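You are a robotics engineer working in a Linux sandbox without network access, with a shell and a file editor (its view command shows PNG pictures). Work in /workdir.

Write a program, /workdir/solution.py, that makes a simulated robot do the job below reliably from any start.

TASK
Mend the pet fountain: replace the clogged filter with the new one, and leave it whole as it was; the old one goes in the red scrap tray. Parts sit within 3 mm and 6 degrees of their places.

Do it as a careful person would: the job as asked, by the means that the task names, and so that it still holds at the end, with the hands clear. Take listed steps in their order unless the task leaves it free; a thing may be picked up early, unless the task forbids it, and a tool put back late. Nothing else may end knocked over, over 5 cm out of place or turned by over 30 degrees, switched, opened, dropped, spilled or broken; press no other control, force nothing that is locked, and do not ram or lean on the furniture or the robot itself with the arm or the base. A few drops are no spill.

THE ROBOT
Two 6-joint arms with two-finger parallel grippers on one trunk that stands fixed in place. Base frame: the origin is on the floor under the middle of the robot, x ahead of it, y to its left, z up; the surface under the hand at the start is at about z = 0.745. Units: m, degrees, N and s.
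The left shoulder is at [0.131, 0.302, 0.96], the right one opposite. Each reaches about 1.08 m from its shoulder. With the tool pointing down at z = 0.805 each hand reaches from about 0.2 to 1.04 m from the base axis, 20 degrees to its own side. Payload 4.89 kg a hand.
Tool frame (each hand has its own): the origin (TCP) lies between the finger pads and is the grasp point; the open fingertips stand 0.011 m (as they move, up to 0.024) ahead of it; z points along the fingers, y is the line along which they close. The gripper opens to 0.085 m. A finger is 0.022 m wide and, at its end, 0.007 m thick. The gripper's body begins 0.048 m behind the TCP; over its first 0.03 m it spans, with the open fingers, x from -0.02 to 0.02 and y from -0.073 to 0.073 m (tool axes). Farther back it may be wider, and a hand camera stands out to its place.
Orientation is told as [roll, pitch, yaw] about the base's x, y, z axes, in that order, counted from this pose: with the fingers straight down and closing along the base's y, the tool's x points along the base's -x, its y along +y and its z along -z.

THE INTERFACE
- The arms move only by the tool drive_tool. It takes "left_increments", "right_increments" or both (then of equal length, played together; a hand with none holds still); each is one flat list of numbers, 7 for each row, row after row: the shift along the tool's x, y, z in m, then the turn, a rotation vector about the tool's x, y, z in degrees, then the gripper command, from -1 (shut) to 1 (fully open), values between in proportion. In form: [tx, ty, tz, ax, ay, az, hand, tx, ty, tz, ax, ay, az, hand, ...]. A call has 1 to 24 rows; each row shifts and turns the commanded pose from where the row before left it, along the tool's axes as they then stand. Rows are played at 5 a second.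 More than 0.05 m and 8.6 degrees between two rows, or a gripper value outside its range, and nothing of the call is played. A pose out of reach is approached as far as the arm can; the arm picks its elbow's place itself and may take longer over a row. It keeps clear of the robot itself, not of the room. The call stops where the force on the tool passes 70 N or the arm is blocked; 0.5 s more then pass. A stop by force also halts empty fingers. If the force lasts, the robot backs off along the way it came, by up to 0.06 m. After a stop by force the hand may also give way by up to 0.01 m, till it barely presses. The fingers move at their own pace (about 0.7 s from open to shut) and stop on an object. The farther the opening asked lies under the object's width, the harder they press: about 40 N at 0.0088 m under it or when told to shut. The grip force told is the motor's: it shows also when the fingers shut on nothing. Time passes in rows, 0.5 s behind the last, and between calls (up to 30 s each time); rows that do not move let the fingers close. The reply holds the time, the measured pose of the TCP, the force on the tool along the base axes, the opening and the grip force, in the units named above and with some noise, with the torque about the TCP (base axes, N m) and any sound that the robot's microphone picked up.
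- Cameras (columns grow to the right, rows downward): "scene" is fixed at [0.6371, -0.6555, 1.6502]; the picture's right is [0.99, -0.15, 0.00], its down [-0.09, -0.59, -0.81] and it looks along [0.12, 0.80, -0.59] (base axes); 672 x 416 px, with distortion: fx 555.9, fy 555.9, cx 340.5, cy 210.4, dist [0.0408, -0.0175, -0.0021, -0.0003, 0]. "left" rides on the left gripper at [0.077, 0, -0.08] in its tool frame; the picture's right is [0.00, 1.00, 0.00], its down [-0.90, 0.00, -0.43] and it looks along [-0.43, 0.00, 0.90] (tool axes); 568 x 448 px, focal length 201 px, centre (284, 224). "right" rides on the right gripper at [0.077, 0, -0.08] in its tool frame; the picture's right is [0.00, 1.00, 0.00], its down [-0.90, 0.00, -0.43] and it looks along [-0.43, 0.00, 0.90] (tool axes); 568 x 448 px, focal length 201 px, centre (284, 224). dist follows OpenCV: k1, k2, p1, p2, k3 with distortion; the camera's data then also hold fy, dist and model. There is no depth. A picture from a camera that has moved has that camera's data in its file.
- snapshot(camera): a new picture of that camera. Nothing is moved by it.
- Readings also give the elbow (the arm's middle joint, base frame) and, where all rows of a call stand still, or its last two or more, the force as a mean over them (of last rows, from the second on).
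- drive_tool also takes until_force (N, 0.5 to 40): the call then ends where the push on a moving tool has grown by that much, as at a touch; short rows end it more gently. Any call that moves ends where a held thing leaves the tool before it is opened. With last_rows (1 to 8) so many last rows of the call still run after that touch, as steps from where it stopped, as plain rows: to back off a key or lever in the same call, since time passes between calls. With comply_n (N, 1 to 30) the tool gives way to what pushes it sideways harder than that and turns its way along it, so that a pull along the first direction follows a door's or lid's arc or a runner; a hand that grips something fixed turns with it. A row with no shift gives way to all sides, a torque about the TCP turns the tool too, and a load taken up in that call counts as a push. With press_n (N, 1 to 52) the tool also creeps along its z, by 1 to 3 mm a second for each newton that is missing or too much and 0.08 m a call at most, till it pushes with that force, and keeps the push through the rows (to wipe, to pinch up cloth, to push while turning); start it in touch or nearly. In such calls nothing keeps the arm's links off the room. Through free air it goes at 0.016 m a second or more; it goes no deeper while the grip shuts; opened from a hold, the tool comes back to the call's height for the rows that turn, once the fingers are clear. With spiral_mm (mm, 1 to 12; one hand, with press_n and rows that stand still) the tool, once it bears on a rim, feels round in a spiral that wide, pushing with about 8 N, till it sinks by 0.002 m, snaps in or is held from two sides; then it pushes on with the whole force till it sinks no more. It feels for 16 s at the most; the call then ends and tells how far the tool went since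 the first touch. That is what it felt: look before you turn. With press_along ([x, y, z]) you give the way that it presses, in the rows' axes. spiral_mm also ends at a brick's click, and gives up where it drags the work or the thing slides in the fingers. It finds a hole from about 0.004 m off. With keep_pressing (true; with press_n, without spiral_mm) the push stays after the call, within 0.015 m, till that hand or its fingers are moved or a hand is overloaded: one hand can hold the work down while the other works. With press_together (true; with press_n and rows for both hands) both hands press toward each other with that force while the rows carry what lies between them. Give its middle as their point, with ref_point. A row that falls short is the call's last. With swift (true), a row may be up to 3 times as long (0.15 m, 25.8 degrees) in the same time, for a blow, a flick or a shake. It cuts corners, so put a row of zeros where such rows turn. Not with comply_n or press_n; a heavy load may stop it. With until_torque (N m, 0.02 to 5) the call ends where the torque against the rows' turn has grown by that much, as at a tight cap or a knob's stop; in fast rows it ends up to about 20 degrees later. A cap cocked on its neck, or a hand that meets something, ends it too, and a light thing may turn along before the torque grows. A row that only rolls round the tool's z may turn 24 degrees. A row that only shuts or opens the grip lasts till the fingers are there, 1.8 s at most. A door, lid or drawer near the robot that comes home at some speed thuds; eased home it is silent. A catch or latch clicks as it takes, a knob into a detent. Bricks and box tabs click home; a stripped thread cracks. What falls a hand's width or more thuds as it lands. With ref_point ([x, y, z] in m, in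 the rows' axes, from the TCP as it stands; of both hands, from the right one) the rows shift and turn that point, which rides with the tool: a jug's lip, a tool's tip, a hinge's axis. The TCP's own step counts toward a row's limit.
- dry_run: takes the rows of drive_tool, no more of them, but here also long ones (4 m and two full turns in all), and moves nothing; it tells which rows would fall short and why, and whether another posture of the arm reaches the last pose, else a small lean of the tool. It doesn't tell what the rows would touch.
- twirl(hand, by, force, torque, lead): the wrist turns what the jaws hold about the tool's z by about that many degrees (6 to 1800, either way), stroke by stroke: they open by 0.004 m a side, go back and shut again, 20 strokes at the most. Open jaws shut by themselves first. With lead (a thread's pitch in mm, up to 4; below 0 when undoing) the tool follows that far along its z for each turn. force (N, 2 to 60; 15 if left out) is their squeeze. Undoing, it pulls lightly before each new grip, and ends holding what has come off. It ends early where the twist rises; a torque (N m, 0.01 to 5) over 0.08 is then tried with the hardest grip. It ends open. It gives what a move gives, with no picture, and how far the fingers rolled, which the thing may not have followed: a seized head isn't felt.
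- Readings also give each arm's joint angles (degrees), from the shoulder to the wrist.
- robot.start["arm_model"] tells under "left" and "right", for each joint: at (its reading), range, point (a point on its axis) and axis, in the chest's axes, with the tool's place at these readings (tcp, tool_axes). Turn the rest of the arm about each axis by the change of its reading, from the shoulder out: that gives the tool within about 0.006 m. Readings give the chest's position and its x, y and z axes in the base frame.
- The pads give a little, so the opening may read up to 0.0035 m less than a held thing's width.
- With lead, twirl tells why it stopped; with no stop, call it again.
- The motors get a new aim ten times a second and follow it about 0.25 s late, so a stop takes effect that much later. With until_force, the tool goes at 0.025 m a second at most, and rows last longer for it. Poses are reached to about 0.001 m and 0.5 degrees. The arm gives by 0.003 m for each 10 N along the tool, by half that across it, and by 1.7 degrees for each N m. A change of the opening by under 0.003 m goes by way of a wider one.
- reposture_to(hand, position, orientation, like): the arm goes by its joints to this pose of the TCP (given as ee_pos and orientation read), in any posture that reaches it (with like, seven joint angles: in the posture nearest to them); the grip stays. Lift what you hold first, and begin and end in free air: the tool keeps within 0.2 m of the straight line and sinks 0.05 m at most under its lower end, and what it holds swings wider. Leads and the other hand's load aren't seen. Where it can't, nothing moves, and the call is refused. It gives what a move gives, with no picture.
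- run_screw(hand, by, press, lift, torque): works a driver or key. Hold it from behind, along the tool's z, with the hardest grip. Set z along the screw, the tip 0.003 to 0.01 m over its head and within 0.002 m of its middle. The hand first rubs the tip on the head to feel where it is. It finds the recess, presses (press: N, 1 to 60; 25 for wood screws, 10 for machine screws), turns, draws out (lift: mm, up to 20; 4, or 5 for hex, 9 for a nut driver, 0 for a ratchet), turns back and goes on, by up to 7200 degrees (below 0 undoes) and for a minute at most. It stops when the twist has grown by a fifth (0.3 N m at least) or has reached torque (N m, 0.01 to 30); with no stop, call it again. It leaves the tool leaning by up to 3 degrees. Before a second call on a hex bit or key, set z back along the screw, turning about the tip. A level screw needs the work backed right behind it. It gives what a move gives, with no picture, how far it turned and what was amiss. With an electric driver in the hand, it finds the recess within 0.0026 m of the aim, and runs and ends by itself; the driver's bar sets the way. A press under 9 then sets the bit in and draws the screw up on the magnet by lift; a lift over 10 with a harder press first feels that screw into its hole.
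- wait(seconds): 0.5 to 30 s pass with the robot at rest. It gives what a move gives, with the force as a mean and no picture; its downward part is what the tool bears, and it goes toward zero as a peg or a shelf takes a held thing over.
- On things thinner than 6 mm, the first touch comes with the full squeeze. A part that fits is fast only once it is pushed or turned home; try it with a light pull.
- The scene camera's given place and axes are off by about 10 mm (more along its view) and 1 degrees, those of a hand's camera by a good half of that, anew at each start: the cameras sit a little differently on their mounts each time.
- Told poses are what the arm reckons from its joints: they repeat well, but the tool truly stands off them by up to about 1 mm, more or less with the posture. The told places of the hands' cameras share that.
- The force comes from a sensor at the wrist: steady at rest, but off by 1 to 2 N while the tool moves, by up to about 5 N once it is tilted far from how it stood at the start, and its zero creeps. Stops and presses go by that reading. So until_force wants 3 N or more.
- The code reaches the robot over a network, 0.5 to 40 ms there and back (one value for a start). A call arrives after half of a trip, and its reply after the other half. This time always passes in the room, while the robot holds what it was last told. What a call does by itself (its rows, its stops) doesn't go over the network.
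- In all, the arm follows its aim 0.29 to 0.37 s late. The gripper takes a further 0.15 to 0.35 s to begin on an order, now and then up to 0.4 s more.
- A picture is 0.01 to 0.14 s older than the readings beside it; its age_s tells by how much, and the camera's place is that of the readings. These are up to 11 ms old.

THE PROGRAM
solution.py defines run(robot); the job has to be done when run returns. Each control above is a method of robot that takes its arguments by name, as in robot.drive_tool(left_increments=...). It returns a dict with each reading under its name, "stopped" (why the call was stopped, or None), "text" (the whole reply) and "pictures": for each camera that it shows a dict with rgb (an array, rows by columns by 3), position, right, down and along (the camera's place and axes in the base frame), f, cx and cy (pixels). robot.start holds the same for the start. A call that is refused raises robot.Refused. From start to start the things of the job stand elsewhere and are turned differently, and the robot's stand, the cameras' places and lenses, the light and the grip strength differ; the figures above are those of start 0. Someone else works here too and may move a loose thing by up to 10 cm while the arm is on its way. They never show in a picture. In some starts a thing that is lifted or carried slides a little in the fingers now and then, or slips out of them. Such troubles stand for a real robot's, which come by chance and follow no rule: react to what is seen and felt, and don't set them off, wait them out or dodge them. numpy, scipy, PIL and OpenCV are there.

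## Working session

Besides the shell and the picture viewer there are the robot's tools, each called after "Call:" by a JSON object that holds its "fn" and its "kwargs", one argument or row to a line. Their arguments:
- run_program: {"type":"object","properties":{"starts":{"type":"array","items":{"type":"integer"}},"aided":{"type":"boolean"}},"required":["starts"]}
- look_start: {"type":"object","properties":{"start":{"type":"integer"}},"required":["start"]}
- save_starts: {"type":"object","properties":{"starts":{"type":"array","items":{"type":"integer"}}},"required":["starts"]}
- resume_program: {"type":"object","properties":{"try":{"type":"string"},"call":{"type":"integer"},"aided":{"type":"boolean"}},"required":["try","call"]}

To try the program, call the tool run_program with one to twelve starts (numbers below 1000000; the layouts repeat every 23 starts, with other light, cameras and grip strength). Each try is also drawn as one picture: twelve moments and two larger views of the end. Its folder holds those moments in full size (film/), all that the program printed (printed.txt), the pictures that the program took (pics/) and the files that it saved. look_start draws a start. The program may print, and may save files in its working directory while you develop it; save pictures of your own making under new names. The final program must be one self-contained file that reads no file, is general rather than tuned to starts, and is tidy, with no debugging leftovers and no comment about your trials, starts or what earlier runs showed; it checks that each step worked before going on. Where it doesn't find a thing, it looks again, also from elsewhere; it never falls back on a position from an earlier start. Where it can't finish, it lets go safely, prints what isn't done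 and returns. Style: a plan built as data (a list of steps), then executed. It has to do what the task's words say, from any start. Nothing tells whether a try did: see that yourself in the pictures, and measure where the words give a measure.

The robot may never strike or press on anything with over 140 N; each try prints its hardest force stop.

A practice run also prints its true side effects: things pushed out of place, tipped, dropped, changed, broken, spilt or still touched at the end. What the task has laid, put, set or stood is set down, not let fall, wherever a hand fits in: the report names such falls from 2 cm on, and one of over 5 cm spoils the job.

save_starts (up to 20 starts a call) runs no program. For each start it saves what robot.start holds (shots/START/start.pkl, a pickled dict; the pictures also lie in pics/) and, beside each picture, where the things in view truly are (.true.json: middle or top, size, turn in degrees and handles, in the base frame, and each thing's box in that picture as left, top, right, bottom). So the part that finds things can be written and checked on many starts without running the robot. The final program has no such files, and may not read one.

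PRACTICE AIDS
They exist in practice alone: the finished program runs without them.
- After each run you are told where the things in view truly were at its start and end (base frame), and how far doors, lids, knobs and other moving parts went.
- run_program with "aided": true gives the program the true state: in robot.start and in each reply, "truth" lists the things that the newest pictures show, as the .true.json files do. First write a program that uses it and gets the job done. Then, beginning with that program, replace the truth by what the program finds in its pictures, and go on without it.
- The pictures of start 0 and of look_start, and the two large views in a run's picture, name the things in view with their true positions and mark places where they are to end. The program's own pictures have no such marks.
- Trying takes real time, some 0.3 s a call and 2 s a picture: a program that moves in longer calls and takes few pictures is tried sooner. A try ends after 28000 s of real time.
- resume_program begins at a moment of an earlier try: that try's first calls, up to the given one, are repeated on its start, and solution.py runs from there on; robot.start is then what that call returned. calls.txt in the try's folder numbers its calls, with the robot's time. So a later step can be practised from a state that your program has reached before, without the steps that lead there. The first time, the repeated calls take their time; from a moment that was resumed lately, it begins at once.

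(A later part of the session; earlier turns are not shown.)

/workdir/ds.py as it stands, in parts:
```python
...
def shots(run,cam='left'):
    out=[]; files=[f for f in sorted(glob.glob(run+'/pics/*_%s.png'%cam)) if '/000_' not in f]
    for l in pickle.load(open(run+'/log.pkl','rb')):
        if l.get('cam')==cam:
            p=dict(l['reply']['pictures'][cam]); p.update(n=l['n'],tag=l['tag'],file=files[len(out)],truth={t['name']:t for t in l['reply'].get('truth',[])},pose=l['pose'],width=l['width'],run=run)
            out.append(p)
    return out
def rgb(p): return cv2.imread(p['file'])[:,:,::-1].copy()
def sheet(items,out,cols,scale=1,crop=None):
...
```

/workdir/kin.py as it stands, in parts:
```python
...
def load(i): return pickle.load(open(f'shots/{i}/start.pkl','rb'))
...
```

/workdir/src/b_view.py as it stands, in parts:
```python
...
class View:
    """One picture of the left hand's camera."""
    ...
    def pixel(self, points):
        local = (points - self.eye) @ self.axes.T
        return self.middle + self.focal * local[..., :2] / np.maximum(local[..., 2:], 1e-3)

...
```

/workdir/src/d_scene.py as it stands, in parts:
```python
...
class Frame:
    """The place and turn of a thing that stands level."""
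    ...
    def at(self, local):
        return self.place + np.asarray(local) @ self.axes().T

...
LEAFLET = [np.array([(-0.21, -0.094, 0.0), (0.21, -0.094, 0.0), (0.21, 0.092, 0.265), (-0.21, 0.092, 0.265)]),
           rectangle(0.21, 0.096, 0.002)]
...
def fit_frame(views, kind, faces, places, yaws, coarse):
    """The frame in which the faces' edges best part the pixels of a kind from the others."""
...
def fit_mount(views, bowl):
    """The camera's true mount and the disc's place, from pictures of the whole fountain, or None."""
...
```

```bash
cd /workdir && ls runs | tail -20; cut -c1-260 runs/019_start8/printed.txt | sed -n 1,230p
```

```text
017_start2
017_start4
017_start5
017_start6
017_start7
017_start9
018_start0
018_start1
018_start10
018_start11
018_start2
018_start3
018_start4
018_start5
018_start6
018_start7
018_start8
018_start9
019_start3
019_start8
  1   2.1 r carry_out/survey/first_look [0.4494, -0.3007, 1.0498] F [-0.4, 0.5, -0.5] w 0.0853 0.0  
  2   3.4 l carry_out/survey/first_look [0.4023, 0.2507, 1.2006] F [0.0, -0.1, -1.0] w 0.0853 0.1  
  3   7.8 l carry_out/survey/first_look [0.5502, 0.1197, 1.2] F [0.5, 1.0, -1.6] w 0.0853 0.1  
      find_board -> Frame(place=array([0.952 , 0.1749, 0.745 ]), yaw=45.347255483008595)
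      find_leaflet -> Frame(place=array([0.8157, 0.4283, 0.745 ]), yaw=45.76359786062715)
      find_fountain -> [0.92   0.2009 0.755 ]
      find_tray -> Frame(place=array([1.1331, 0.3831, 0.745 ]), yaw=44.058997088379186)
  5  10.8 l carry_out/survey/travel [0.7546, 0.1378, 1.1208] F [0.2, 0.3, -1.1] w 0.0853 0.0  
  7  12.5 l carry_out/survey/travel [0.8267, 0.1655, 0.975] F [0.1, 0.0, -0.2] w 0.0853 0.0  
  9  13.8 l carry_out/survey/travel [0.8802, 0.1852, 0.9312] F [-0.1, -0.1, -0.2] w 0.0853 0.0  
 10  14.7 l carry_out/survey/travel [0.8812, 0.1854, 0.931] F [0.2, -0.3, -1.2] w 0.0853 0.1  
 12  16.0 l carry_out/survey/travel [0.9223, 0.2021, 0.9791] F [-0.3, -0.6, -0.8] w 0.0853 0.1  
 13  16.9 l carry_out/survey/travel [0.9221, 0.2017, 0.9786] F [0.2, -0.2, 0.0] w 0.0853 0.0  
 15  18.8 l carry_out/survey/travel [0.8841, 0.1818, 0.9537] F [0.7, -0.2, -1.6] w 0.0853 0.1  
 16  19.6 l carry_out/survey/travel [0.8842, 0.1818, 0.9549] F [0.1, 0.2, -1.3] w 0.0853 0.1  
 18  23.3 l carry_out/survey/travel [0.8334, 0.1487, 0.9589] F [0.0, 0.0, -0.1] w 0.0853 0.1  
 20  24.4 l carry_out/survey/travel [0.8447, 0.194, 0.9657] F [-0.1, -1.0, -0.2] w 0.0853 0.0  
 22  28.3 l carry_out/survey/overlook/travel [0.7411, 0.1024, 1.1988] F [0.6, 0.9, -1.2] w 0.0853 0.0  
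 23  29.2 l carry_out/survey/overlook/travel [0.7407, 0.1028, 1.2005] F [0.6, 0.9, -1.6] w 0.0853 0.0  
 25  31.1 l carry_out/survey/overlook/travel [0.5063, 0.152, 1.1998] F [0.5, 0.2, -1.3] w 0.0853 0.1  
 26  31.9 l carry_out/survey/overlook/travel [0.5066, 0.1517, 1.1999] F [0.4, 0.4, -0.3] w 0.0853 0.1  
      find_board -> Frame(place=array([0.9433, 0.1745, 0.745 ]), yaw=45.36319657538226)
      find_leaflet -> Frame(place=array([0.8085, 0.4283, 0.745 ]), yaw=45.56121483592103)
      find_tray -> Frame(place=array([1.113 , 0.3741, 0.745 ]), yaw=43.92920606287812)
 28  35.9 l carry_out/clear_way/slide_leaflet/spot_leaflet/overlook/travel [0.4983, 0.1512, 1.1998] F [0.7, 0.1, -0.6] w 0.0853 0.0  
      find_leaflet -> Frame(place=array([0.8074, 0.4297, 0.745 ]), yaw=45.74177586487322)
 30  40.1 r carry_out/clear_way/slide_leaflet [0.6129, 0.2401, 0.939] F [1.6, 1.8, -0.3] w 0.0505 0.0  
 31  41.1 r carry_out/clear_way/slide_leaflet [0.6131, 0.2408, 0.8894] F [2.1, 1.6, -0.5] w 0.0505 0.1  
 32  42.0 l carry_out/clear_way/slide_leaflet/spot_leaflet/overlook/travel [0.4981, 0.1509, 1.2001] F [0.1, 0.2, -1.3] w 0.0853 0.0  
      find_leaflet -> Frame(place=array([0.8083, 0.4298, 0.745 ]), yaw=45.47304130001811)
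 34  46.3 r carry_out/clear_way/slide_leaflet [0.6776, 0.2712, 0.854] F [1.1, 1.1, -0.1] w 0.0505 0.0 {'until_force': 6} 
 35  48.0 r carry_out/clear_way/slide_leaflet/open_to [0.6775, 0.2708, 0.8566] F [1.8, 0.2, 4.7] w 0.0043 40.0  
 36  51.4 r carry_out/clear_way/slide_leaflet [0.6482, 0.3303, 0.8592] F [4.1, -2.0, 7.5] w 0.0037 39.2 {'until_force': 20} 
 37  54.9 r carry_out/clear_way/slide_leaflet [0.6189, 0.3893, 0.8594] F [3.0, -2.6, 9.5] w 0.0037 39.1 {'until_force': 20} 
 38  58.4 r carry_out/clear_way/slide_leaflet [0.5892, 0.4495, 0.8593] F [4.3, -2.3, 9.5] w 0.0037 38.9 {'until_force': 20} 
 39  60.6 r carry_out/clear_way/slide_leaflet/open_to [0.5889, 0.4496, 0.8593] F [1.1, 1.2, -0.3] w 0.0499 0.1  
 40  62.3 r carry_out/clear_way/slide_leaflet [0.5231, 0.4206, 0.8885] F [1.5, 1.8, -1.0] w 0.0499 0.1  
 41  63.4 r carry_out/clear_way/slide_leaflet [0.5232, 0.4208, 0.9382] F [1.2, 1.7, -1.3] w 0.0499 0.0  
 42  67.8 r carry_out/clear_way/slide_leaflet [0.4512, -0.3006, 1.0481] F [-0.1, 0.3, -0.4] w 0.0499 0.0  
      find_leaflet -> Frame(place=array([0.7102, 0.6161, 0.745 ]), yaw=45.14431000741867)
 44  70.9 l carry_out/find(new)/search(new)/travel [0.7641, -0.0462, 1.001] F [0.3, -0.3, 0.0] w 0.0853 0.1  
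 45  71.8 l carry_out/find(new)/search(new)/travel [0.7641, -0.0457, 1.0012] F [0.5, -0.3, -0.1] w 0.0853 0.2  
      sight bowl [0.92  0.199 0.755] 0.01 -> (array([0.919 , 0.1999, 0.7549]), 0.94, 0.0)
      sight new filter [ 0.768 -0.046  0.755] 0.25 -> (array([ 0.7895, -0.128 ,  0.7562]), 0.95, 0.0)
      sight new filter [ 0.768 -0.046  0.755] 0.25 -> (array([ 0.7895, -0.128 ,  0.7562]), 0.95, 0.0)
      sight new filter [0.919 0.2   0.804] 0.09 -> None
      sight new filter [0.919 0.2   0.782] 0.02 -> None
 47  74.3 l carry_out/take_off(spout)/pick(spout)/locate(spout)/travel [0.9143, 0.198, 0.9902] F [-0.1, -0.2, -0.4] w 0.0583 0.1  
 48  75.2 l carry_out/take_off(spout)/pick(spout)/locate(spout)/travel [0.9143, 0.1983, 0.9897] F [0.4, -0.1, -0.7] w 0.0583 0.1  
      sight bowl [0.919 0.2   0.755] 0.01 -> (array([0.9195, 0.1985, 0.7548]), 1.0, 0.0)
      sight spout [0.919 0.198 0.852] 0.02 -> (array([0.9197, 0.1984, 0.8535]), 0.84, 0.0)
 50  76.4 l carry_out/take_off(spout)/pick(spout) [0.9148, 0.1967, 0.9245] F [-0.6, -0.2, -0.2] w 0.0583 0.1  
      sight spout [0.92  0.198 0.852] 0.015 -> (array([0.9198, 0.1981, 0.8527]), 0.88, 0.0)
 52  78.9 l carry_out/take_off(spout)/pick(spout) [0.9154, 0.1972, 0.8793] F [-0.4, -0.2, -0.7] w 0.0583 0.0 {'until_force': 6} 
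      sight spout [0.92  0.198 0.852] 0.015 -> (array([0.9197, 0.1978, 0.8516]), 0.91, 0.0)
 54  81.1 l carry_out/take_off(spout)/pick(spout)/open_to [0.9154, 0.1969, 0.8793] F [-0.2, -0.6, -0.3] w 0.0357 42.0  
 55  82.1 l carry_out/take_off(spout)/pick(spout)/lift/carry [0.9152, 0.1969, 0.8978] F [0.1, -0.3, -1.3] w 0.0357 42.4   !heard: pop
 56  84.0 l carry_out/take_off(spout)/lower(spout)/carry [0.7774, 0.2759, 0.8982] F [0.0, 0.4, -1.6] w 0.0357 42.0  
      sight spout [0.78  0.28  0.871] 0.015 -> (array([0.7805, 0.2794, 0.8711]), 0.92, 0.0)
 58  85.9 l carry_out/take_off(spout)/lower(spout)/carry [0.7767, 0.2762, 0.784] F [1.0, 0.7, -1.1] w 0.0357 42.1  
 59  87.5 l carry_out/take_off(spout)/lower(spout)/carry [0.7769, 0.2762, 0.7725] F [0.4, 0.6, -0.3] w 0.0357 42.6 {'until_force': 3} stopped in row 5 (left hand): the force on the tool changed by as much
 60  88.8 l carry_out/take_off(spout)/let_go(spout)/open_to [0.7763, 0.2776, 0.7715] F [-0.9, 3.5, -2.6] w 0.0564 0.0  
 61  90.2 l carry_out/take_off(spout)/let_go(spout) [0.7767, 0.2764, 0.8526] F [-0.2, 0.2, -1.8] w 0.0564 0.1  
      sight spout [0.78  0.28  0.745] 0.02 -> (array([0.7798, 0.2799, 0.7464]), 1.0, 0.0)
 63  91.4 l carry_out/take_off(dome)/pick(dome)/locate(dome)/travel [0.7763, 0.2771, 0.915] F [0.2, 0.3, -1.2] w 0.0763 0.1  
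 64  93.5 l carry_out/take_off(dome)/pick(dome)/locate(dome)/travel [0.9163, 0.1973, 0.9621] F [-0.1, -0.2, -0.6] w 0.0763 0.0  
 65  94.3 l carry_out/take_off(dome)/pick(dome)/locate(dome)/travel [0.9167, 0.1973, 0.9615] F [0.1, 0.3, -0.5] w 0.0763 0.1  
      sight bowl [0.919 0.198 0.755] 0.01 -> (array([0.9198, 0.1981, 0.7548]), 0.99, 0.0)
      sight dome [0.92  0.198 0.826] 0.02 -> (array([0.92  , 0.1982, 0.8291]), 1.0, 0.0)
 67  95.5 l carry_out/take_off(dome)/pick(dome) [0.917, 0.1971, 0.8965] F [0.1, 0.3, -0.3] w 0.0763 0.2  
      sight dome [0.92  0.198 0.826] 0.015 -> (array([0.92  , 0.1981, 0.8275]), 1.0, 0.0)
 69  98.2 l carry_out/take_off(dome)/pick(dome) [0.9172, 0.1973, 0.8508] F [0.6, 0.0, -0.6] w 0.0763 0.0 {'until_force': 6} 
      sight dome [0.92  0.198 0.826] 0.015 -> (array([0.9205, 0.1981, 0.8263]), 1.0, 0.0)
 71 100.3 l carry_out/take_off(dome)/pick(dome)/open_to [0.9172, 0.1973, 0.8508] F [0.6, -0.5, -0.2] w 0.0536 42.2  
 72 101.6 l carry_out/take_off(dome)/pick(dome)/lift/carry [0.9173, 0.1974, 0.895] F [0.3, 0.2, -1.3] w 0.0536 42.2  
 73 103.9 l carry_out/take_off(dome)/lower(dome)/carry [0.6991, 0.2137, 0.8945] F [0.1, 0.1, -1.4] w 0.0536 42.6  
      sight dome [0.702 0.215 0.869] 0.015 -> (array([0.7027, 0.2144, 0.8708]), 0.92, 0.0)
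 75 105.8 l carry_out/take_off(dome)/lower(dome)/carry [0.6994, 0.2146, 0.78] F [-0.3, 0.3, -0.6] w 0.0536 42.3  
 76 107.4 l carry_out/take_off(dome)/lower(dome)/carry [0.6993, 0.2148, 0.7699] F [0.4, -0.3, 0.6] w 0.0536 41.7 {'until_force': 3} stopped in row 5 (left hand): the force on the tool changed by as much
 77 108.8 l carry_out/take_off(dome)/let_go(dome)/open_to [0.6993, 0.2148, 0.7699] F [0.2, 0.1, -0.7] w 0.0744 0.1  
 78 110.3 l carry_out/take_off(dome)/let_go(dome) [0.6996, 0.2154, 0.8495] F [0.1, 0.1, -0.8] w 0.0744 0.0  
      sight dome [0.703 0.215 0.745] 0.02 -> (array([0.7027, 0.2154, 0.7478]), 0.97, 0.0)
 80 111.4 l carry_out/take_off(disc)/pick(disc)/locate(disc)/travel [0.6996, 0.2152, 0.9148] F [-0.2, 0.1, -1.2] w 0.0542 0.1  
 81 113.3 l carry_out/take_off(disc)/pick(disc)/locate(disc)/travel [0.915, 0.1965, 0.9466] F [-0.5, -0.2, -1.0] w 0.0542 0.0  
      sight bowl [0.92  0.198 0.755] 0.01 -> (array([0.9203, 0.1983, 0.7548]), 0.98, 0.0)
      sight disc [0.92  0.198 0.804] 0.02 -> (array([0.9203, 0.1983, 0.804 ]), np.float64(1.0), 0.2)
 83 114.5 l carry_out/take_off(disc)/pick(disc) [0.9158, 0.1964, 0.881] F [0.0, 0.2, -1.0] w 0.0542 0.1  
      sight disc [0.92  0.198 0.804] 0.015 -> (array([0.92  , 0.1982, 0.8039]), np.float64(1.0), 0.3)
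 85 117.0 l carry_out/take_off(disc)/pick(disc) [0.9162, 0.1962, 0.8358] F [0.7, -0.3, -0.7] w 0.0542 0.0 {'until_force': 6} 
      sight disc [0.92  0.198 0.804] 0.015 -> (array([0.9201, 0.1982, 0.804 ]), np.float64(1.0), 0.5)
 87 119.0 l carry_out/take_off(disc)/pick(disc)/open_to [0.9161, 0.1966, 0.8367] F [-0.2, -0.3, -1.0] w 0.0316 41.8  
 88 121.1 l carry_out/take_off(disc)/pick(disc)/lift/carry [0.9164, 0.1966, 0.9355] F [0.5, -0.3, -2.8] w 0.0316 42.2  
 89 123.4 l carry_out/take_off(disc)/lower(disc)/carry [0.7624, 0.0381, 0.9356] F [0.2, 0.3, -1.7] w 0.0316 41.9  
      sight disc [0.767 0.039 0.904] 0.015 -> (array([0.7669, 0.0381, 0.9028]), np.float64(1.0), 0.2)
 91 125.3 l carry_out/take_off(disc)/lower(disc)/carry [0.7624, 0.0379, 0.8342] F [-0.1, -0.2, -1.6] w 0.0316 42.1  
 92 127.0 l carry_out/take_off(disc)/lower(disc)/carry [0.7627, 0.039, 0.8218] F [-0.2, 0.3, 0.6] w 0.0316 41.6 {'until_force': 3} stopped in row 6 (left hand): the force on the tool changed by as much
 93 128.2 l carry_out/take_off(disc)/let_go(disc)/open_to [0.7627, 0.039, 0.8218] F [0.1, 0.4, -0.1] w 0.0521 0.1  
 94 129.7 l carry_out/take_off(disc)/let_go(disc) [0.7635, 0.039, 0.902] F [0.5, 0.0, -0.6] w 0.0521 0.1  
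      sight disc [0.767 0.039 0.789] 0.02 -> (array([0.7668, 0.0394, 0.7893]), np.float64(1.0), 0.2)
 96 130.6 l carry_out/take_off_cage/travel [0.7631, 0.0389, 0.9152] F [-0.2, -0.4, -0.8] w 0.0521 0.0  
 97 132.5 l carry_out/take_off_cage/travel [0.9181, 0.1969, 0.9148] F [-0.1, 0.6, -0.6] w 0.0521 0.0  
 98 133.4 l carry_out/take_off_cage/travel [0.9181, 0.197, 0.9149] F [0.0, 0.2, -0.7] w 0.0521 0.0  
      sight bowl [0.92  0.198 0.755] 0.01 -> (array([0.9202, 0.1983, 0.7552]), 0.8, 0.0)
      sight clogged filter [0.92  0.198 0.782] 0.01 -> (array([0.9202, 0.1984, 0.7821]), 0.73, 0.0)
100 134.3 l carry_out/scrap(clogged)/locate(clogged)/travel [0.9172, 0.1968, 0.9184] F [0.2, 0.4, -0.9] w 0.0521 0.0  
      sight bowl [0.92  0.198 0.755] 0.01 -> (array([0.9199, 0.198 , 0.7553]), 0.9, 0.0)
      sight clogged filter [0.92  0.198 0.782] 0.02 -> (array([0.9201, 0.1981, 0.782 ]), 0.61, 0.0)
102 136.6 l carry_out/scrap(clogged)/pick(clogged)/locate(clogged)/travel [0.9127, 0.1953, 0.9183] F [0.5, -0.1, -0.9] w 0.0679 0.1  
103 137.6 l carry_out/scrap(clogged)/pick(clogged)/locate(clogged)/travel [0.9132, 0.1954, 0.9183] F [0.9, -0.3, -0.9] w 0.0679 0.0  
      sight bowl [0.92  0.198 0.755] 0.01 -> (array([0.9203, 0.1982, 0.7552]), 0.68, 0.0)
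      sight clogged filter [0.92  0.198 0.782] 0.02 -> (array([0.9202, 0.1981, 0.7825]), 0.85, 0.0)
105 138.8 l carry_out/scrap(clogged)/pick(clogged) [0.913, 0.1949, 0.8535] F [-0.4, 0.4, -0.3] w 0.0679 0.0  
      sight clogged filter [0.92  0.198 0.782] 0.015 -> (array([0.92  , 0.198 , 0.7817]), 0.98, 0.0)
107 141.5 l carry_out/scrap(clogged)/pick(clogged) [0.9131, 0.195, 0.8073] F [0.2, -0.4, -0.8] w 0.0679 0.1 {'until_force': 6} 
      sight clogged filter [0.92  0.198 0.782] 0.015 -> (array([0.92  , 0.198 , 0.7822]), 0.92, 0.0)
109 143.6 l carry_out/scrap(clogged)/pick(clogged)/open_to [0.913, 0.1951, 0.8073] F [0.5, 0.3, -0.8] w 0.0453 42.1  
110 145.5 l carry_out/scrap(clogged)/pick(clogged)/lift/carry [0.9125, 0.195, 0.895] F [0.1, 0.4, -1.4] w 0.0453 41.5  
111 147.0 l carry_out/scrap(clogged)/carry [0.9877, 0.2639, 0.896] F [0.2, 0.5, -0.9] w 0.0453 41.8  
      sight clogged filter [0.995 0.266 0.87 ] 0.015 -> (array([0.9953, 0.2659, 0.8705]), 1.0, 0.0)
      find_tray -> Frame(place=array([1.1207, 0.3797, 0.745 ]), yaw=44.890583213218434)
113 149.1 l carry_out/scrap(clogged)/carry [1.0984, 0.3635, 0.8248] F [0.0, 0.3, -1.1] w 0.0453 42.1  
      sight clogged filter [1.106 0.365 0.799] 0.015 -> (array([1.1061, 0.3652, 0.8003]), 1.0, 0.0)
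      find_tray -> Frame(place=array([1.1287, 0.383 , 0.745 ]), yaw=46.02040167419382)
Stopped, as the arm can't get to the tray. Not done: lay the clogged filter in the scrap tray; fit the new filter; fit the cage; fit the disc; fit the dome; push the spout home; put the leaflet back.
115 150.9 l withdraw/lift/carry [1.0986, 0.3635, 0.8943] F [0.4, 0.6, -1.3] w 0.0453 42.2  
116 154.4 l withdraw/lower(clogged)/carry [0.6976, 0.3218, 0.8956] F [0.7, 0.8, -1.8] w 0.0443 39.5  
      sight clogged filter [0.702 0.328 0.871] 0.015 -> None
118 156.3 l withdraw/lower(clogged)/carry [0.698, 0.322, 0.7825] F [0.8, 0.6, -1.4] w 0.0443 39.2  
119 158.0 l withdraw/lower(clogged)/carry [0.6982, 0.3219, 0.7708] F [0.4, 1.2, -0.4] w 0.0443 38.7 {'until_force': 3} stopped in row 6 (left hand): the force on the tool changed by as much
120 159.4 l withdraw/open_to [0.6981, 0.3219, 0.7707] F [0.1, 1.0, -1.6] w 0.0853 0.1  
121 160.9 l withdraw [0.6973, 0.3219, 0.9148] F [0.0, 1.1, -1.5] w 0.0853 0.0  


                                                                                                                                                                                                                                                                    
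```

```bash
cd /workdir && python - <<'E'
import pickle,numpy as np
for run in ('019_start8','019_start3'):
    L=pickle.load(open(f'runs/{run}/log.pkl','rb'))
    for e in L:
        if e.get('side')=='right':
            r=e['reply']; print(e['n'],e['tag'][-20:],r['right_ee_pos'],r['right_orientation'],r['right_force'],r['right_wrist_torque'],r['right_width'], [l for l in r['text'].split('\n') if 'reach' in l])
        if e['what']=='snapshot' and 25<e['n']<46:
            for t in e['reply'].get('truth',[]):
                if 'leaf' in t['name'] or 'manual' in t['name']: print('   ',t)
E
cat leafs.py tr.py ev.sh hold.py
```

```text
1 ut/survey/first_look [0.4494, -0.3007, 1.0498] [0.2, -0.1, 0.1] [-0.4, 0.5, -0.5] [-0.06, -0.06, 0.01] 0.0853 []
30 ar_way/slide_leaflet [0.6129, 0.2401, 0.939] [-52.0, -43.2, 87.0] [1.6, 1.8, -0.3] [-0.12, -0.03, -0.14] 0.0505 []
31 ar_way/slide_leaflet [0.6131, 0.2408, 0.8894] [-52.1, -43.4, 87.2] [2.1, 1.6, -0.5] [-0.08, 0.01, -0.06] 0.0505 []
    {'name': 'pet fountain leaflet', 'centre': [0.808, 0.43, 0.878], 'size': [0.42, 0.193, 0.265], 'yaw': 46.0, 'tilt': 0, 'foot_top_z': [0.745, 1.01]}
34 ar_way/slide_leaflet [0.6776, 0.2712, 0.854] [-52.1, -43.3, 87.1] [1.1, 1.1, -0.1] [-0.1, -0.02, -0.09] 0.0505 []
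35 lide_leaflet/open_to [0.6775, 0.2708, 0.8566] [-50.9, -44.6, 85.9] [1.8, 0.2, 4.7] [0.56, 0.44, -0.34] 0.0043 []
36 ar_way/slide_leaflet [0.6482, 0.3303, 0.8592] [-50.7, -44.7, 85.8] [4.1, -2.0, 7.5] [0.64, 0.49, -0.21] 0.0037 []
37 ar_way/slide_leaflet [0.6189, 0.3893, 0.8594] [-50.5, -44.6, 85.6] [3.0, -2.6, 9.5] [0.51, 0.79, -0.16] 0.0037 []
38 ar_way/slide_leaflet [0.5892, 0.4495, 0.8593] [-50.4, -44.5, 85.5] [4.3, -2.3, 9.5] [0.56, 0.84, -0.14] 0.0037 []
39 lide_leaflet/open_to [0.5889, 0.4496, 0.8593] [-49.4, -45.1, 84.7] [1.1, 1.2, -0.3] [-0.07, -0.03, -0.08] 0.0499 []
40 ar_way/slide_leaflet [0.5231, 0.4206, 0.8885] [-52.4, -43.1, 86.8] [1.5, 1.8, -1.0] [-0.08, -0.08, -0.15] 0.0499 []
41 ar_way/slide_leaflet [0.5232, 0.4208, 0.9382] [-52.3, -43.0, 86.7] [1.2, 1.7, -1.3] [-0.06, -0.15, -0.16] 0.0499 []
42 ar_way/slide_leaflet [0.4512, -0.3006, 1.0481] [0.6, -0.1, 0.3] [-0.1, 0.3, -0.4] [-0.05, -0.01, 0.01] 0.0499 []
1 ut/survey/first_look [0.45, -0.3002, 1.05] [0.3, -0.1, 0.1] [-0.1, 0.2, 0.0] [-0.01, 0.0, 0.01] 0.0853 []
30 ar_way/slide_leaflet [0.5067, 0.2939, 0.9383] [-52.2, -43.0, 91.4] [1.3, -1.6, 1.3] [-0.02, 0.24, 0.36] 0.0505 []
31 ar_way/slide_leaflet [0.5068, 0.294, 0.8892] [-52.3, -43.3, 91.6] [1.4, -1.7, 1.8] [-0.04, 0.32, 0.38] 0.0505 []
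    {'name': 'pet fountain leaflet', 'centre': [0.684, 0.5, 0.878], 'size': [0.42, 0.193, 0.265], 'yaw': 51.0, 'tilt': 0, 'foot_top_z': [0.745, 1.01]}
34 ar_way/slide_leaflet [0.5693, 0.3295, 0.8537] [-52.2, -43.2, 91.5] [1.1, -1.5, 2.3] [-0.1, 0.32, 0.33] 0.0505 []
35 lide_leaflet/open_to [0.5697, 0.3293, 0.8565] [-50.6, -44.5, 90.6] [2.4, -3.2, 8.1] [0.52, 1.07, 0.53] 0.0045 []
36 ar_way/slide_leaflet [0.5421, 0.3572, 0.8579] [-50.7, -44.4, 88.7] [4.5, -5.7, 10.3] [0.48, 1.03, 0.31] 0.004 []
37 ar_way/slide_leaflet [0.5132, 0.387, 0.8584] [-50.6, -44.5, 87.1] [4.4, -2.4, 9.0] [0.29, 1.2, 0.11] 0.004 []
38 ar_way/slide_leaflet [0.4848, 0.4148, 0.8579] [-50.4, -44.4, 85.0] [4.3, -4.8, 9.9] [0.52, 1.02, 0.23] 0.004 []
39 lide_leaflet/open_to [0.4845, 0.4152, 0.8584] [-49.4, -45.4, 83.8] [0.8, -1.9, 1.5] [-0.01, 0.23, 0.35] 0.0495 ["right hand out of reach, approached as far as the arm can: row 1 (row 1: the arm can't take that pose from this posture; short by 0.0 m and 3.0 degrees)"]
    {'name': 'pet fountain leaflet', 'centre': [0.609, 0.579, 0.878], 'size': [0.42, 0.193, 0.265], 'yaw': 44.0, 'tilt': 0, 'foot_top_z': [0.745, 1.01]}
41 t_back/slide_leaflet [0.4083, 0.3964, 0.934] [-52.1, -43.4, 85.6] [1.5, -1.5, 0.9] [0.01, 0.24, 0.33] 0.0495 []
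42 t_back/slide_leaflet [0.4098, 0.3955, 0.8901] [-52.1, -43.3, 85.5] [1.4, -2.1, 1.7] [0.0, 0.32, 0.39] 0.0495 []
    {'name': 'pet fountain leaflet', 'centre': [0.609, 0.579, 0.878], 'size': [0.42, 0.193, 0.265], 'yaw': 44.0, 'tilt': 0, 'foot_top_z': [0.745, 1.01]}
44 t_back/slide_leaflet [0.4751, 0.4238, 0.8543] [-52.0, -43.3, 85.5] [0.5, -2.2, 1.2] [0.03, 0.2, 0.38] 0.0495 []
45 lide_leaflet/open_to [0.4754, 0.4235, 0.8583] [-50.7, -44.6, 84.4] [1.5, -3.8, 7.2] [0.63, 0.82, 0.32] 0.0045 []
46 t_back/slide_leaflet [0.5047, 0.3932, 0.8583] [-50.6, -44.7, 86.9] [0.0, 0.4, 7.9] [0.36, 1.42, 0.23] 0.0045 []
47 t_back/slide_leaflet [0.5352, 0.3618, 0.858] [-50.3, -44.8, 88.6] [-1.1, 0.5, 6.6] [1.16, 0.5, 0.79] 0.004 []
48 t_back/slide_leaflet [0.5666, 0.3307, 0.858] [-50.1, -44.6, 90.6] [-2.0, 0.2, 9.0] [0.49, 1.14, 0.43] 0.0045 []
49 lide_leaflet/open_to [0.5672, 0.3298, 0.855] [-52.5, -43.1, 92.2] [1.6, -1.2, 1.0] [-0.03, 0.23, 0.34] 0.0495 []
50 t_back/slide_leaflet [0.5054, 0.2939, 0.8897] [-52.5, -43.1, 92.2] [1.4, -1.2, 0.7] [-0.01, 0.19, 0.33] 0.0495 []
51 t_back/slide_leaflet [0.5056, 0.2941, 0.9398] [-52.4, -43.0, 92.2] [0.7, -1.0, 0.6] [-0.03, 0.12, 0.23] 0.0495 []
52 t_back/slide_leaflet [0.4494, -0.3001, 1.0496] [0.5, -0.1, 0.1] [-0.2, -0.6, -0.4] [0.09, 0.0, 0.0] 0.0495 []
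L={0:(0.591,0.775,55),1:(0.702,0.493,30),2:(0.738,0.449,45),3:(0.684,0.5,51),4:(0.706,0.488,27),5:(0.72,0.49,61),6:(0.714,0.507,61),7:(0.732,0.486,54),8:(0.808,0.43,46),9:(0.703,0.497,29),10:(0.69,0.455,45),11:(0.72,0.457,44),12:(0.754,0.528,35),13:(0.761,0.534,33),14:(0.741,0.442,48),15:(0.75,0.509,41),17:(0.68,0.468,57),18:(0.692,0.452,49),19:(0.671,0.566,34),20:(0.684,0.434,41),22:(0.662,0.454,53)}
import pickle,sys,numpy as np
def show(run,names,lo=0,hi=9999):
    L=pickle.load(open(f'runs/{run}/log.pkl','rb')); prev=None
    for l in L:
        r=l['reply']
        cur=[(t['name'][-4:],t.get('centre'),t.get('tilt')) for t in r.get('truth',[]) if any(n in t['name'] for n in names)]
        if lo<=l['n']<=hi and cur!=prev: print(l['n'],r.get('clock',''),l['tag'],cur)
        prev=cur
if __name__=='__main__': show(sys.argv[1],sys.argv[2].split(','),*map(int,sys.argv[3:]))
for d in runs/$1*; do echo "== $d"; grep -h "MOVED\|LOST\|CAGE\|SYNC\|Error\|!\|blocked\|left the" $d/printed.txt | grep -v "heard: pop\|heard: snap" | sed 's/err \[.*\] F/F/' | grep -v "SYNC\| r " | cut -c1-170; grep -h "in hand" $d/printed.txt | tr -s ' ' | tr '\n' ';' ; echo; done
import pickle,sys,glob,numpy as np
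for run in sorted(glob.glob(f'runs/{sys.argv[1]}*')):
    L=pickle.load(open(run+'/log.pkl','rb')); held=None; out=[]
    for l in L:
        r=l['reply']
        if l.get('side')!='left': continue
        p=np.array(r['left_ee_pos'])
        if r['left_finger_force']>15 or (held and r['stopped'] and 'left the' in r['stopped']):
            T={t['name']:t for t in r['truth'] if 'centre' in t}
            if held is None:
                n=min((k for k in T if k in l['tag']),key=lambda k:np.linalg.norm(T[k]['centre']-p),default=None)
                if n is None: continue
                held=(n,T[n]['centre']-p,r['clock']); worst=0
            n,o,t0=held
            if n in T:
                d=(T[n]['centre']-p-o)*1000; k=max(np.linalg.norm(d),T[n]['tilt']*0.7)
                if k>2.2 and k>worst+1: worst=k; out.append('  %d %s +%.1fs %s d=%s tilt %d w %.4f F%.0f'%(l['n'],n,r['clock']-t0,l['tag'][-8:],d.round(0),T[n]['tilt'],r['left_width'],r['left_finger_force']))
        else: held=None
    print(run); print('\n'.join(out))
```

```bash
cd /workdir && cat vt.py vt2.py ds.py vshow.py vface.py; ls runs/019_start8 runs/019_start8/pics | head -30
```

```text
import ds,pickle,sys,time,numpy as np
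exec(''.join(open('src/'+f).read() for f in sorted(ds.os.listdir('src')) if f[0] in 'abcdefg' and f.endswith('.py')))
np.set_printoptions(suppress=True,linewidth=200)
CAL=pickle.load(open('my/cal.pkl','rb')); BAL={}
def view(s):
    run=s['run']; m=CAL[run]
    if run not in BAL:
        q=[x for x in ds.shots(run) if x['tag']=='cal'][6]; v=View({**q,'rgb':ds.rgb(q)},q['pose'],q['width'],m[:6],1)
        P=square(at_height(m[6:9],0.755)-0.15*heading(45)-0.03*heading(135),0.06,0.003); g=np.median(v.sample(v.rgb,P)[v.sees(P)],0); BAL[run]=g.mean()/g
    return View({**s,'rgb':ds.rgb(s)},s['pose'],s['width'],m[:6],BAL[run])
NAMES={'yellow spout':SPOUT,'blue fountain dome':DOME,'drinking disc':DISC,'filter cage':CAGE,'clogged filter':OLD_FILTER,'new filter':NEW_FILTER,'pet fountain bowl':BOWL}
def true(s,name):
    t=s['truth'][name]; return np.array([*t['centre'][:2],t['foot_top_z'][0]])
from vt import *
from leafs import L
import re
for run in sorted(ds.glob.glob('runs/018*')):
    s=ds.shots(run)[0]; i=int(re.findall(r'\d+',run)[-1]); t0=time.time()
    v=View({**s,'rgb':ds.rgb(s)},s['pose'],s['width'],np.zeros(6),1)
    _ff=fit_frame; sc=[]
    def fit_frame(*a):
        r=_ff(*a); sc.append(round(r[1],2)); return r
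    import vt; vt.fit_frame=fit_frame
    b=find_board([v]); bal=grey_balance(v,b)
    v=View({**s,'rgb':ds.rgb(s)},s['pose'],s['width'],np.zeros(6),bal)
    l=find_leaflet([v],b); v.hide(l.at(np.vstack(LEAFLET))); c=find_fountain(v,b); t=find_tray([v],b)
    C=true(s,'yellow spout'); f=Frame(at_height(C,0.745),45)
    print(i,sc,bal.round(2),'board',((b.place-f.at([0,-0.035,0]))[:2]*1e3).round(),round(b.yaw,1),'leaf',((l.place[:2]-L[i][:2])*1e3).round(),round(l.yaw-L[i][2],1),'fount',((c-C)[:2]*1e3).round(),'tray',((t.place-f.at([0.27,-0.015,0]))[:2]*1e3).round(),round(t.yaw),'depth %.3f'%table_depth([v],b),'%.1fs'%(time.time()-t0))
    fit_frame=vt.fit_frame=_ff
for run in CAL:
    S=[s for s in ds.shots(run) if s['tag']=='cal']; t0=time.time()
    V=[View({**s,'rgb':ds.rgb(s)},s['pose'],s['width'],np.zeros(6),1) for s in S]
    r=fit_mount(V,at_height(true(S[0],'yellow spout'),0.755)+[0.012,-0.01,0])
    print(run,r and (((r[0]-CAL[run][:6])*1e3).round(1),((r[1]-true(S[0],'drinking disc'))*1e3).round(1)),'%.1fs'%(time.time()-t0))
import pickle,glob,numpy as np,cv2,os
def shots(run,cam='left'):
    out=[]; files=[f for f in sorted(glob.glob(run+'/pics/*_%s.png'%cam)) if '/000_' not in f]
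    for l in pickle.load(open(run+'/log.pkl','rb')):
        if l.get('cam')==cam:
            p=dict(l['reply']['pictures'][cam]); p.update(n=l['n'],tag=l['tag'],file=files[len(out)],truth={t['name']:t for t in l['reply'].get('truth',[])},pose=l['pose'],width=l['width'],run=run)
            out.append(p)
    return out
def rgb(p): return cv2.imread(p['file'])[:,:,::-1].copy()
def sheet(items,out,cols,scale=1,crop=None):
    ims=[]
    for it in items:
        im,lab=(rgb(it),it['run'][-3:]+' %d '%it['n']+it['tag']) if isinstance(it,dict) else it
        if crop: im=im[crop[1]:crop[3],crop[0]:crop[2]]
        im=cv2.resize(im,None,fx=scale,fy=scale,interpolation=cv2.INTER_AREA if scale<1 else cv2.INTER_CUBIC).copy()
        cv2.putText(im,lab,(3,12),0,0.42,(255,0,255),1); ims.append(im)
    while len(ims)%cols: ims.append(np.zeros_like(ims[0]))
    cv2.imwrite(out,np.vstack([np.hstack(ims[i:i+cols]) for i in range(0,len(ims),cols)])[:,:,::-1])
from vt import *
def crops(name,tags,out,runs=None,half=0.04,step=0.0005,cols=9,h=None):
    ims=[]
    for run in (runs or CAL):
        for s in ds.shots(run):
            if s['tag'] in tags and name in s['truth']:
                v=view(s); p=true(s,name); P=square(p+UP*(NAMES[name].height if h is None else h),half,step)
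                ims.append((np.clip(v.sample(v.rgb,P),0,255).astype(np.uint8),run[-1]+' '+s['tag'][-9:]))
    ds.sheet(ims,out,cols)
if __name__=='__main__':
    n='new filter'
    crops(n,[n+' '+k for k in('pick 0.13','pick 0.05','pick 0.00','gripped','lifted','beside','over post','fitted')],'my/a.png',runs=list(CAL)[:7],cols=8)
from vt import *
import collections
for n in ('filter cage','clogged filter','new filter'):
    part=NAMES[n]; R=[]
    for run in CAL:
        for s in ds.shots(run):
            if not s['tag'].startswith(n) or n not in s['truth']: continue
            v=view(s); p=true(s,n); c=face(v,p,part)
            if len(c)<60: continue
            light=c.mean(1)
            R.append((np.median(np.abs(np.diff(light)))/(light.mean()+10),np.median(coolness(c)),np.median(light),np.subtract(*np.percentile(light,[75,25]))/(np.median(light)+10)))
    R=np.array(R); print(n,len(R)); print(np.percentile(R,[0,5,50,95,100],axis=0).round(3))
runs/019_start8:
calls.txt
film
film.png
log.pkl
pics
printed.txt
solution.py

runs/019_start8/pics:
000_left.json
000_left.png
000_right.json
000_right.png
000_scene.json
000_scene.png
005_left.json
005_left.png
007_left.json
007_left.png
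009_left.json
009_left.png
013_left.json
013_left.png
016_left.json
016_left.png
020_left.json
020_left.png
022_left.json
022_left.png
```

```bash
cd /workdir && cat > lf.py <<'E'
from vt import *
ims=[]
for run,ns in (('runs/019_start8',(4,27,33)),('runs/019_start3',(4,27,33))):
    for s in ds.shots(run):
        if s['n'] in ns:
            t=[t for k,t in s['truth'].items() if 'leaf' in k][0]
            v=View({**s,'rgb':ds.rgb(s)},s['pose'],s['width'],np.zeros(6),1)
            F=Frame(np.array([*t['centre'][:2],0.745]),t['yaw'])
            im=ds.rgb(s)
            for f in LEAFLET:
                cv2.polylines(im,[v.pixel(F.at(f)).round().astype(np.int32)],True,(255,0,0),1)
            ims.append((im,run[-3:]+str(s['n'])))
ds.sheet(ims,'my/a.png',3)
E
python lf.py
```

```text
Traceback (most recent call last):
  File "/workdir/lf.py", line 6, in <module>
    t=[t for k,t in s['truth'].items() if 'leaf' in k][0]
      ~~~~~~~~~~~~~~~~~~~~~~~~~~~~~~~~~~~~~~~~~~~~~~~~^^^
IndexError: list index out of range
```

View /workdir/my/a.png

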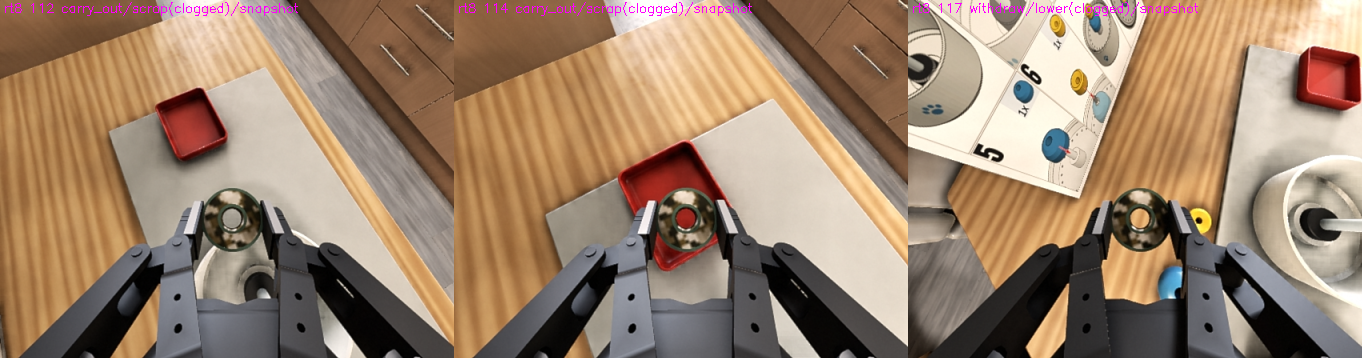

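```bash
cd /workdir && cat > lf.py <<'E'
from vt import *
ims=[]
for run,ns,(x,y,yaw) in (('runs/019_start8',(4,24,27),(0.808,0.43,46)),('runs/019_start3',(4,24,27),(0.684,0.5,51))):
    for s in ds.shots(run):
        if s['n'] in ns:
            v=View({**s,'rgb':ds.rgb(s)},s['pose'],s['width'],np.zeros(6),1)
            F=Frame(np.array([x,y,0.745]),yaw)
            im=ds.rgb(s)
            for f in LEAFLET:
                cv2.polylines(im,[v.pixel(F.at(f)).round().astype(np.int32)],True,(255,0,0),1)
            ims.append((im,run[-3:]+' '+str(s['n'])))
ds.sheet(ims,'my/a.png',3)
E
python lf.py
```

```text
(no output)
```

View /workdir/my/a.png

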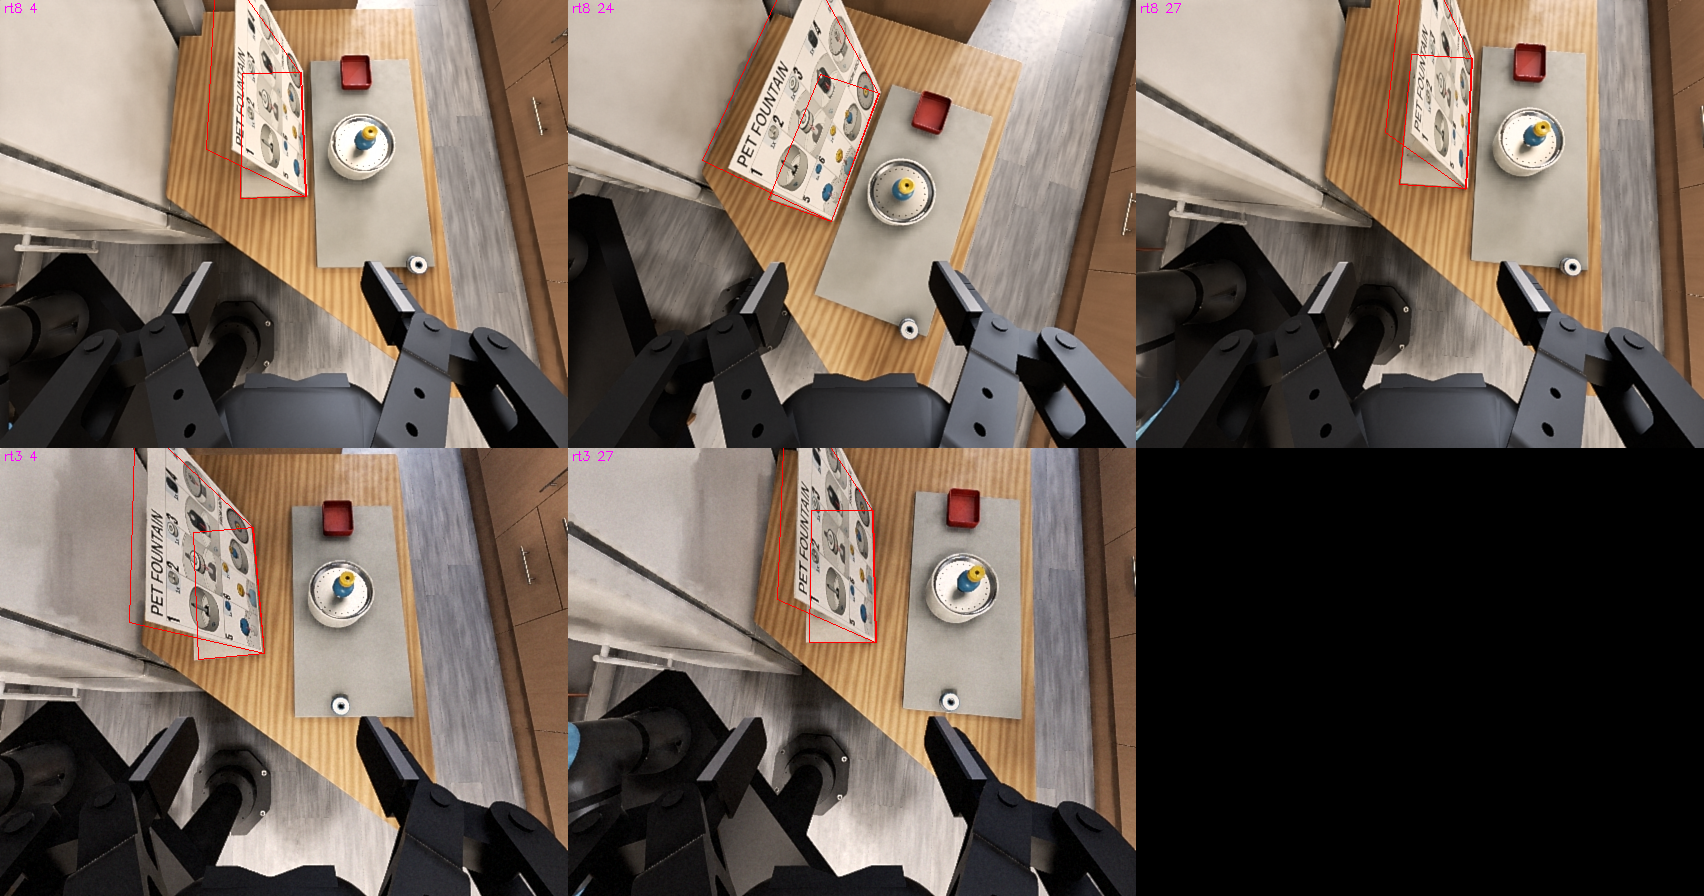

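```bash
cd /workdir && cat > lf.py <<'E'
from vt import *
import vt
ims=[]
for run,ns,(x,y,yaw),bowl in (('runs/019_start8',(24,27),(0.808,0.43,46),(0.919,0.198,0.755)),('runs/019_start3',(24,27),(0.684,0.5,51),(0.884,0.2335,0.755))):
    S=ds.shots(run)
    V=[View({**s,'rgb':ds.rgb(s)},s['pose'],s['width'],np.zeros(6),1) for s in S if s['tag'].endswith('survey/snapshot')]
    m=fit_mount(V,np.array(bowl))[0]
    ov=[s for s in S if 'overlook' in s['tag']][:3]
    views=[View({**s,'rgb':ds.rgb(s)},s['pose'],s['width'],m,1) for s in ov]
    for ty in (0.05,0.055,0.06,0.065,0.07,0.092):
      for tz in (0.262,0.265):
        faces=[np.array([(-0.21, -0.094, 0.0), (0.21, -0.094, 0.0), (0.21, ty, tz), (-0.21, ty, tz)]), LEAFLET[1]]
        f,sc=fit_frame(views,not_wood,faces,np.array([[x,y,0.745]]),[yaw],0.008)
        print(run,ty,tz,((f.place[:2]-[x,y])*1e3).round(1),round(f.yaw-yaw,1),round(sc,3))
    for s,v in zip(ov,views):
        im=ds.rgb(s); F=Frame(np.array([x,y,0.745]),yaw)
        for f in [np.array([(-0.21, -0.094, 0.0), (0.21, -0.094, 0.0), (0.21, 0.059, 0.265), (-0.21, 0.059, 0.265)]), LEAFLET[1]]:
            cv2.polylines(im,[v.pixel(F.at(f)).round().astype(np.int32)],True,(255,0,0),1)
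        ims.append((im,run[-3:]+' '+str(s['n'])))
ds.sheet(ims,'my/a.png',3,scale=1.5,crop=(100,0,420,260))
E
python lf.py
```

```text
runs/019_start8 0.05 0.262 [-0.2  0.4] -0.5 0.343
runs/019_start8 0.05 0.265 [-0.6  1. ] -0.7 0.35
runs/019_start8 0.055 0.262 [0.3 1.1] -0.6 0.386
runs/019_start8 0.055 0.265 [0.1 0.6] -0.6 0.392
runs/019_start8 0.06 0.262 [1.7 0.1] -0.5 0.38
runs/019_start8 0.06 0.265 [ 1.4 -0.5] -0.4 0.377
runs/019_start8 0.065 0.262 [1.9 0.3] -0.5 0.34
runs/019_start8 0.065 0.265 [1.6 0.6] -0.4 0.341
runs/019_start8 0.07 0.262 [1.4 0.3] -0.2 0.317
runs/019_start8 0.07 0.265 [1.4 0.2] -0.1 0.319
runs/019_start8 0.092 0.262 [1.2 0.3] -0.2 0.283
runs/019_start8 0.092 0.265 [0.8 0.7] -0.3 0.276
runs/019_start3 0.05 0.262 [ 0.4 -0.1] -0.9 0.321
runs/019_start3 0.05 0.265 [-0.6  0.6] -1.2 0.326
runs/019_start3 0.055 0.262 [0.4 0.2] -1.0 0.362
runs/019_start3 0.055 0.265 [ 0.4 -0.1] -1.0 0.367
runs/019_start3 0.06 0.262 [ 1.9 -0.4] -0.8 0.35
runs/019_start3 0.06 0.265 [ 2.1 -0.6] -0.7 0.344
runs/019_start3 0.065 0.262 [1.6 0.1] -0.9 0.303
runs/019_start3 0.065 0.265 [1.7 0.2] -0.9 0.308
runs/019_start3 0.07 0.262 [1.1 0.2] -0.7 0.295
runs/019_start3 0.07 0.265 [1.4 0.2] -0.7 0.297
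runs/019_start3 0.092 0.262 [ 0.8 -0.2] -0.6 0.279
runs/019_start3 0.092 0.265 [ 0.8 -0.3] -0.6 0.279
```

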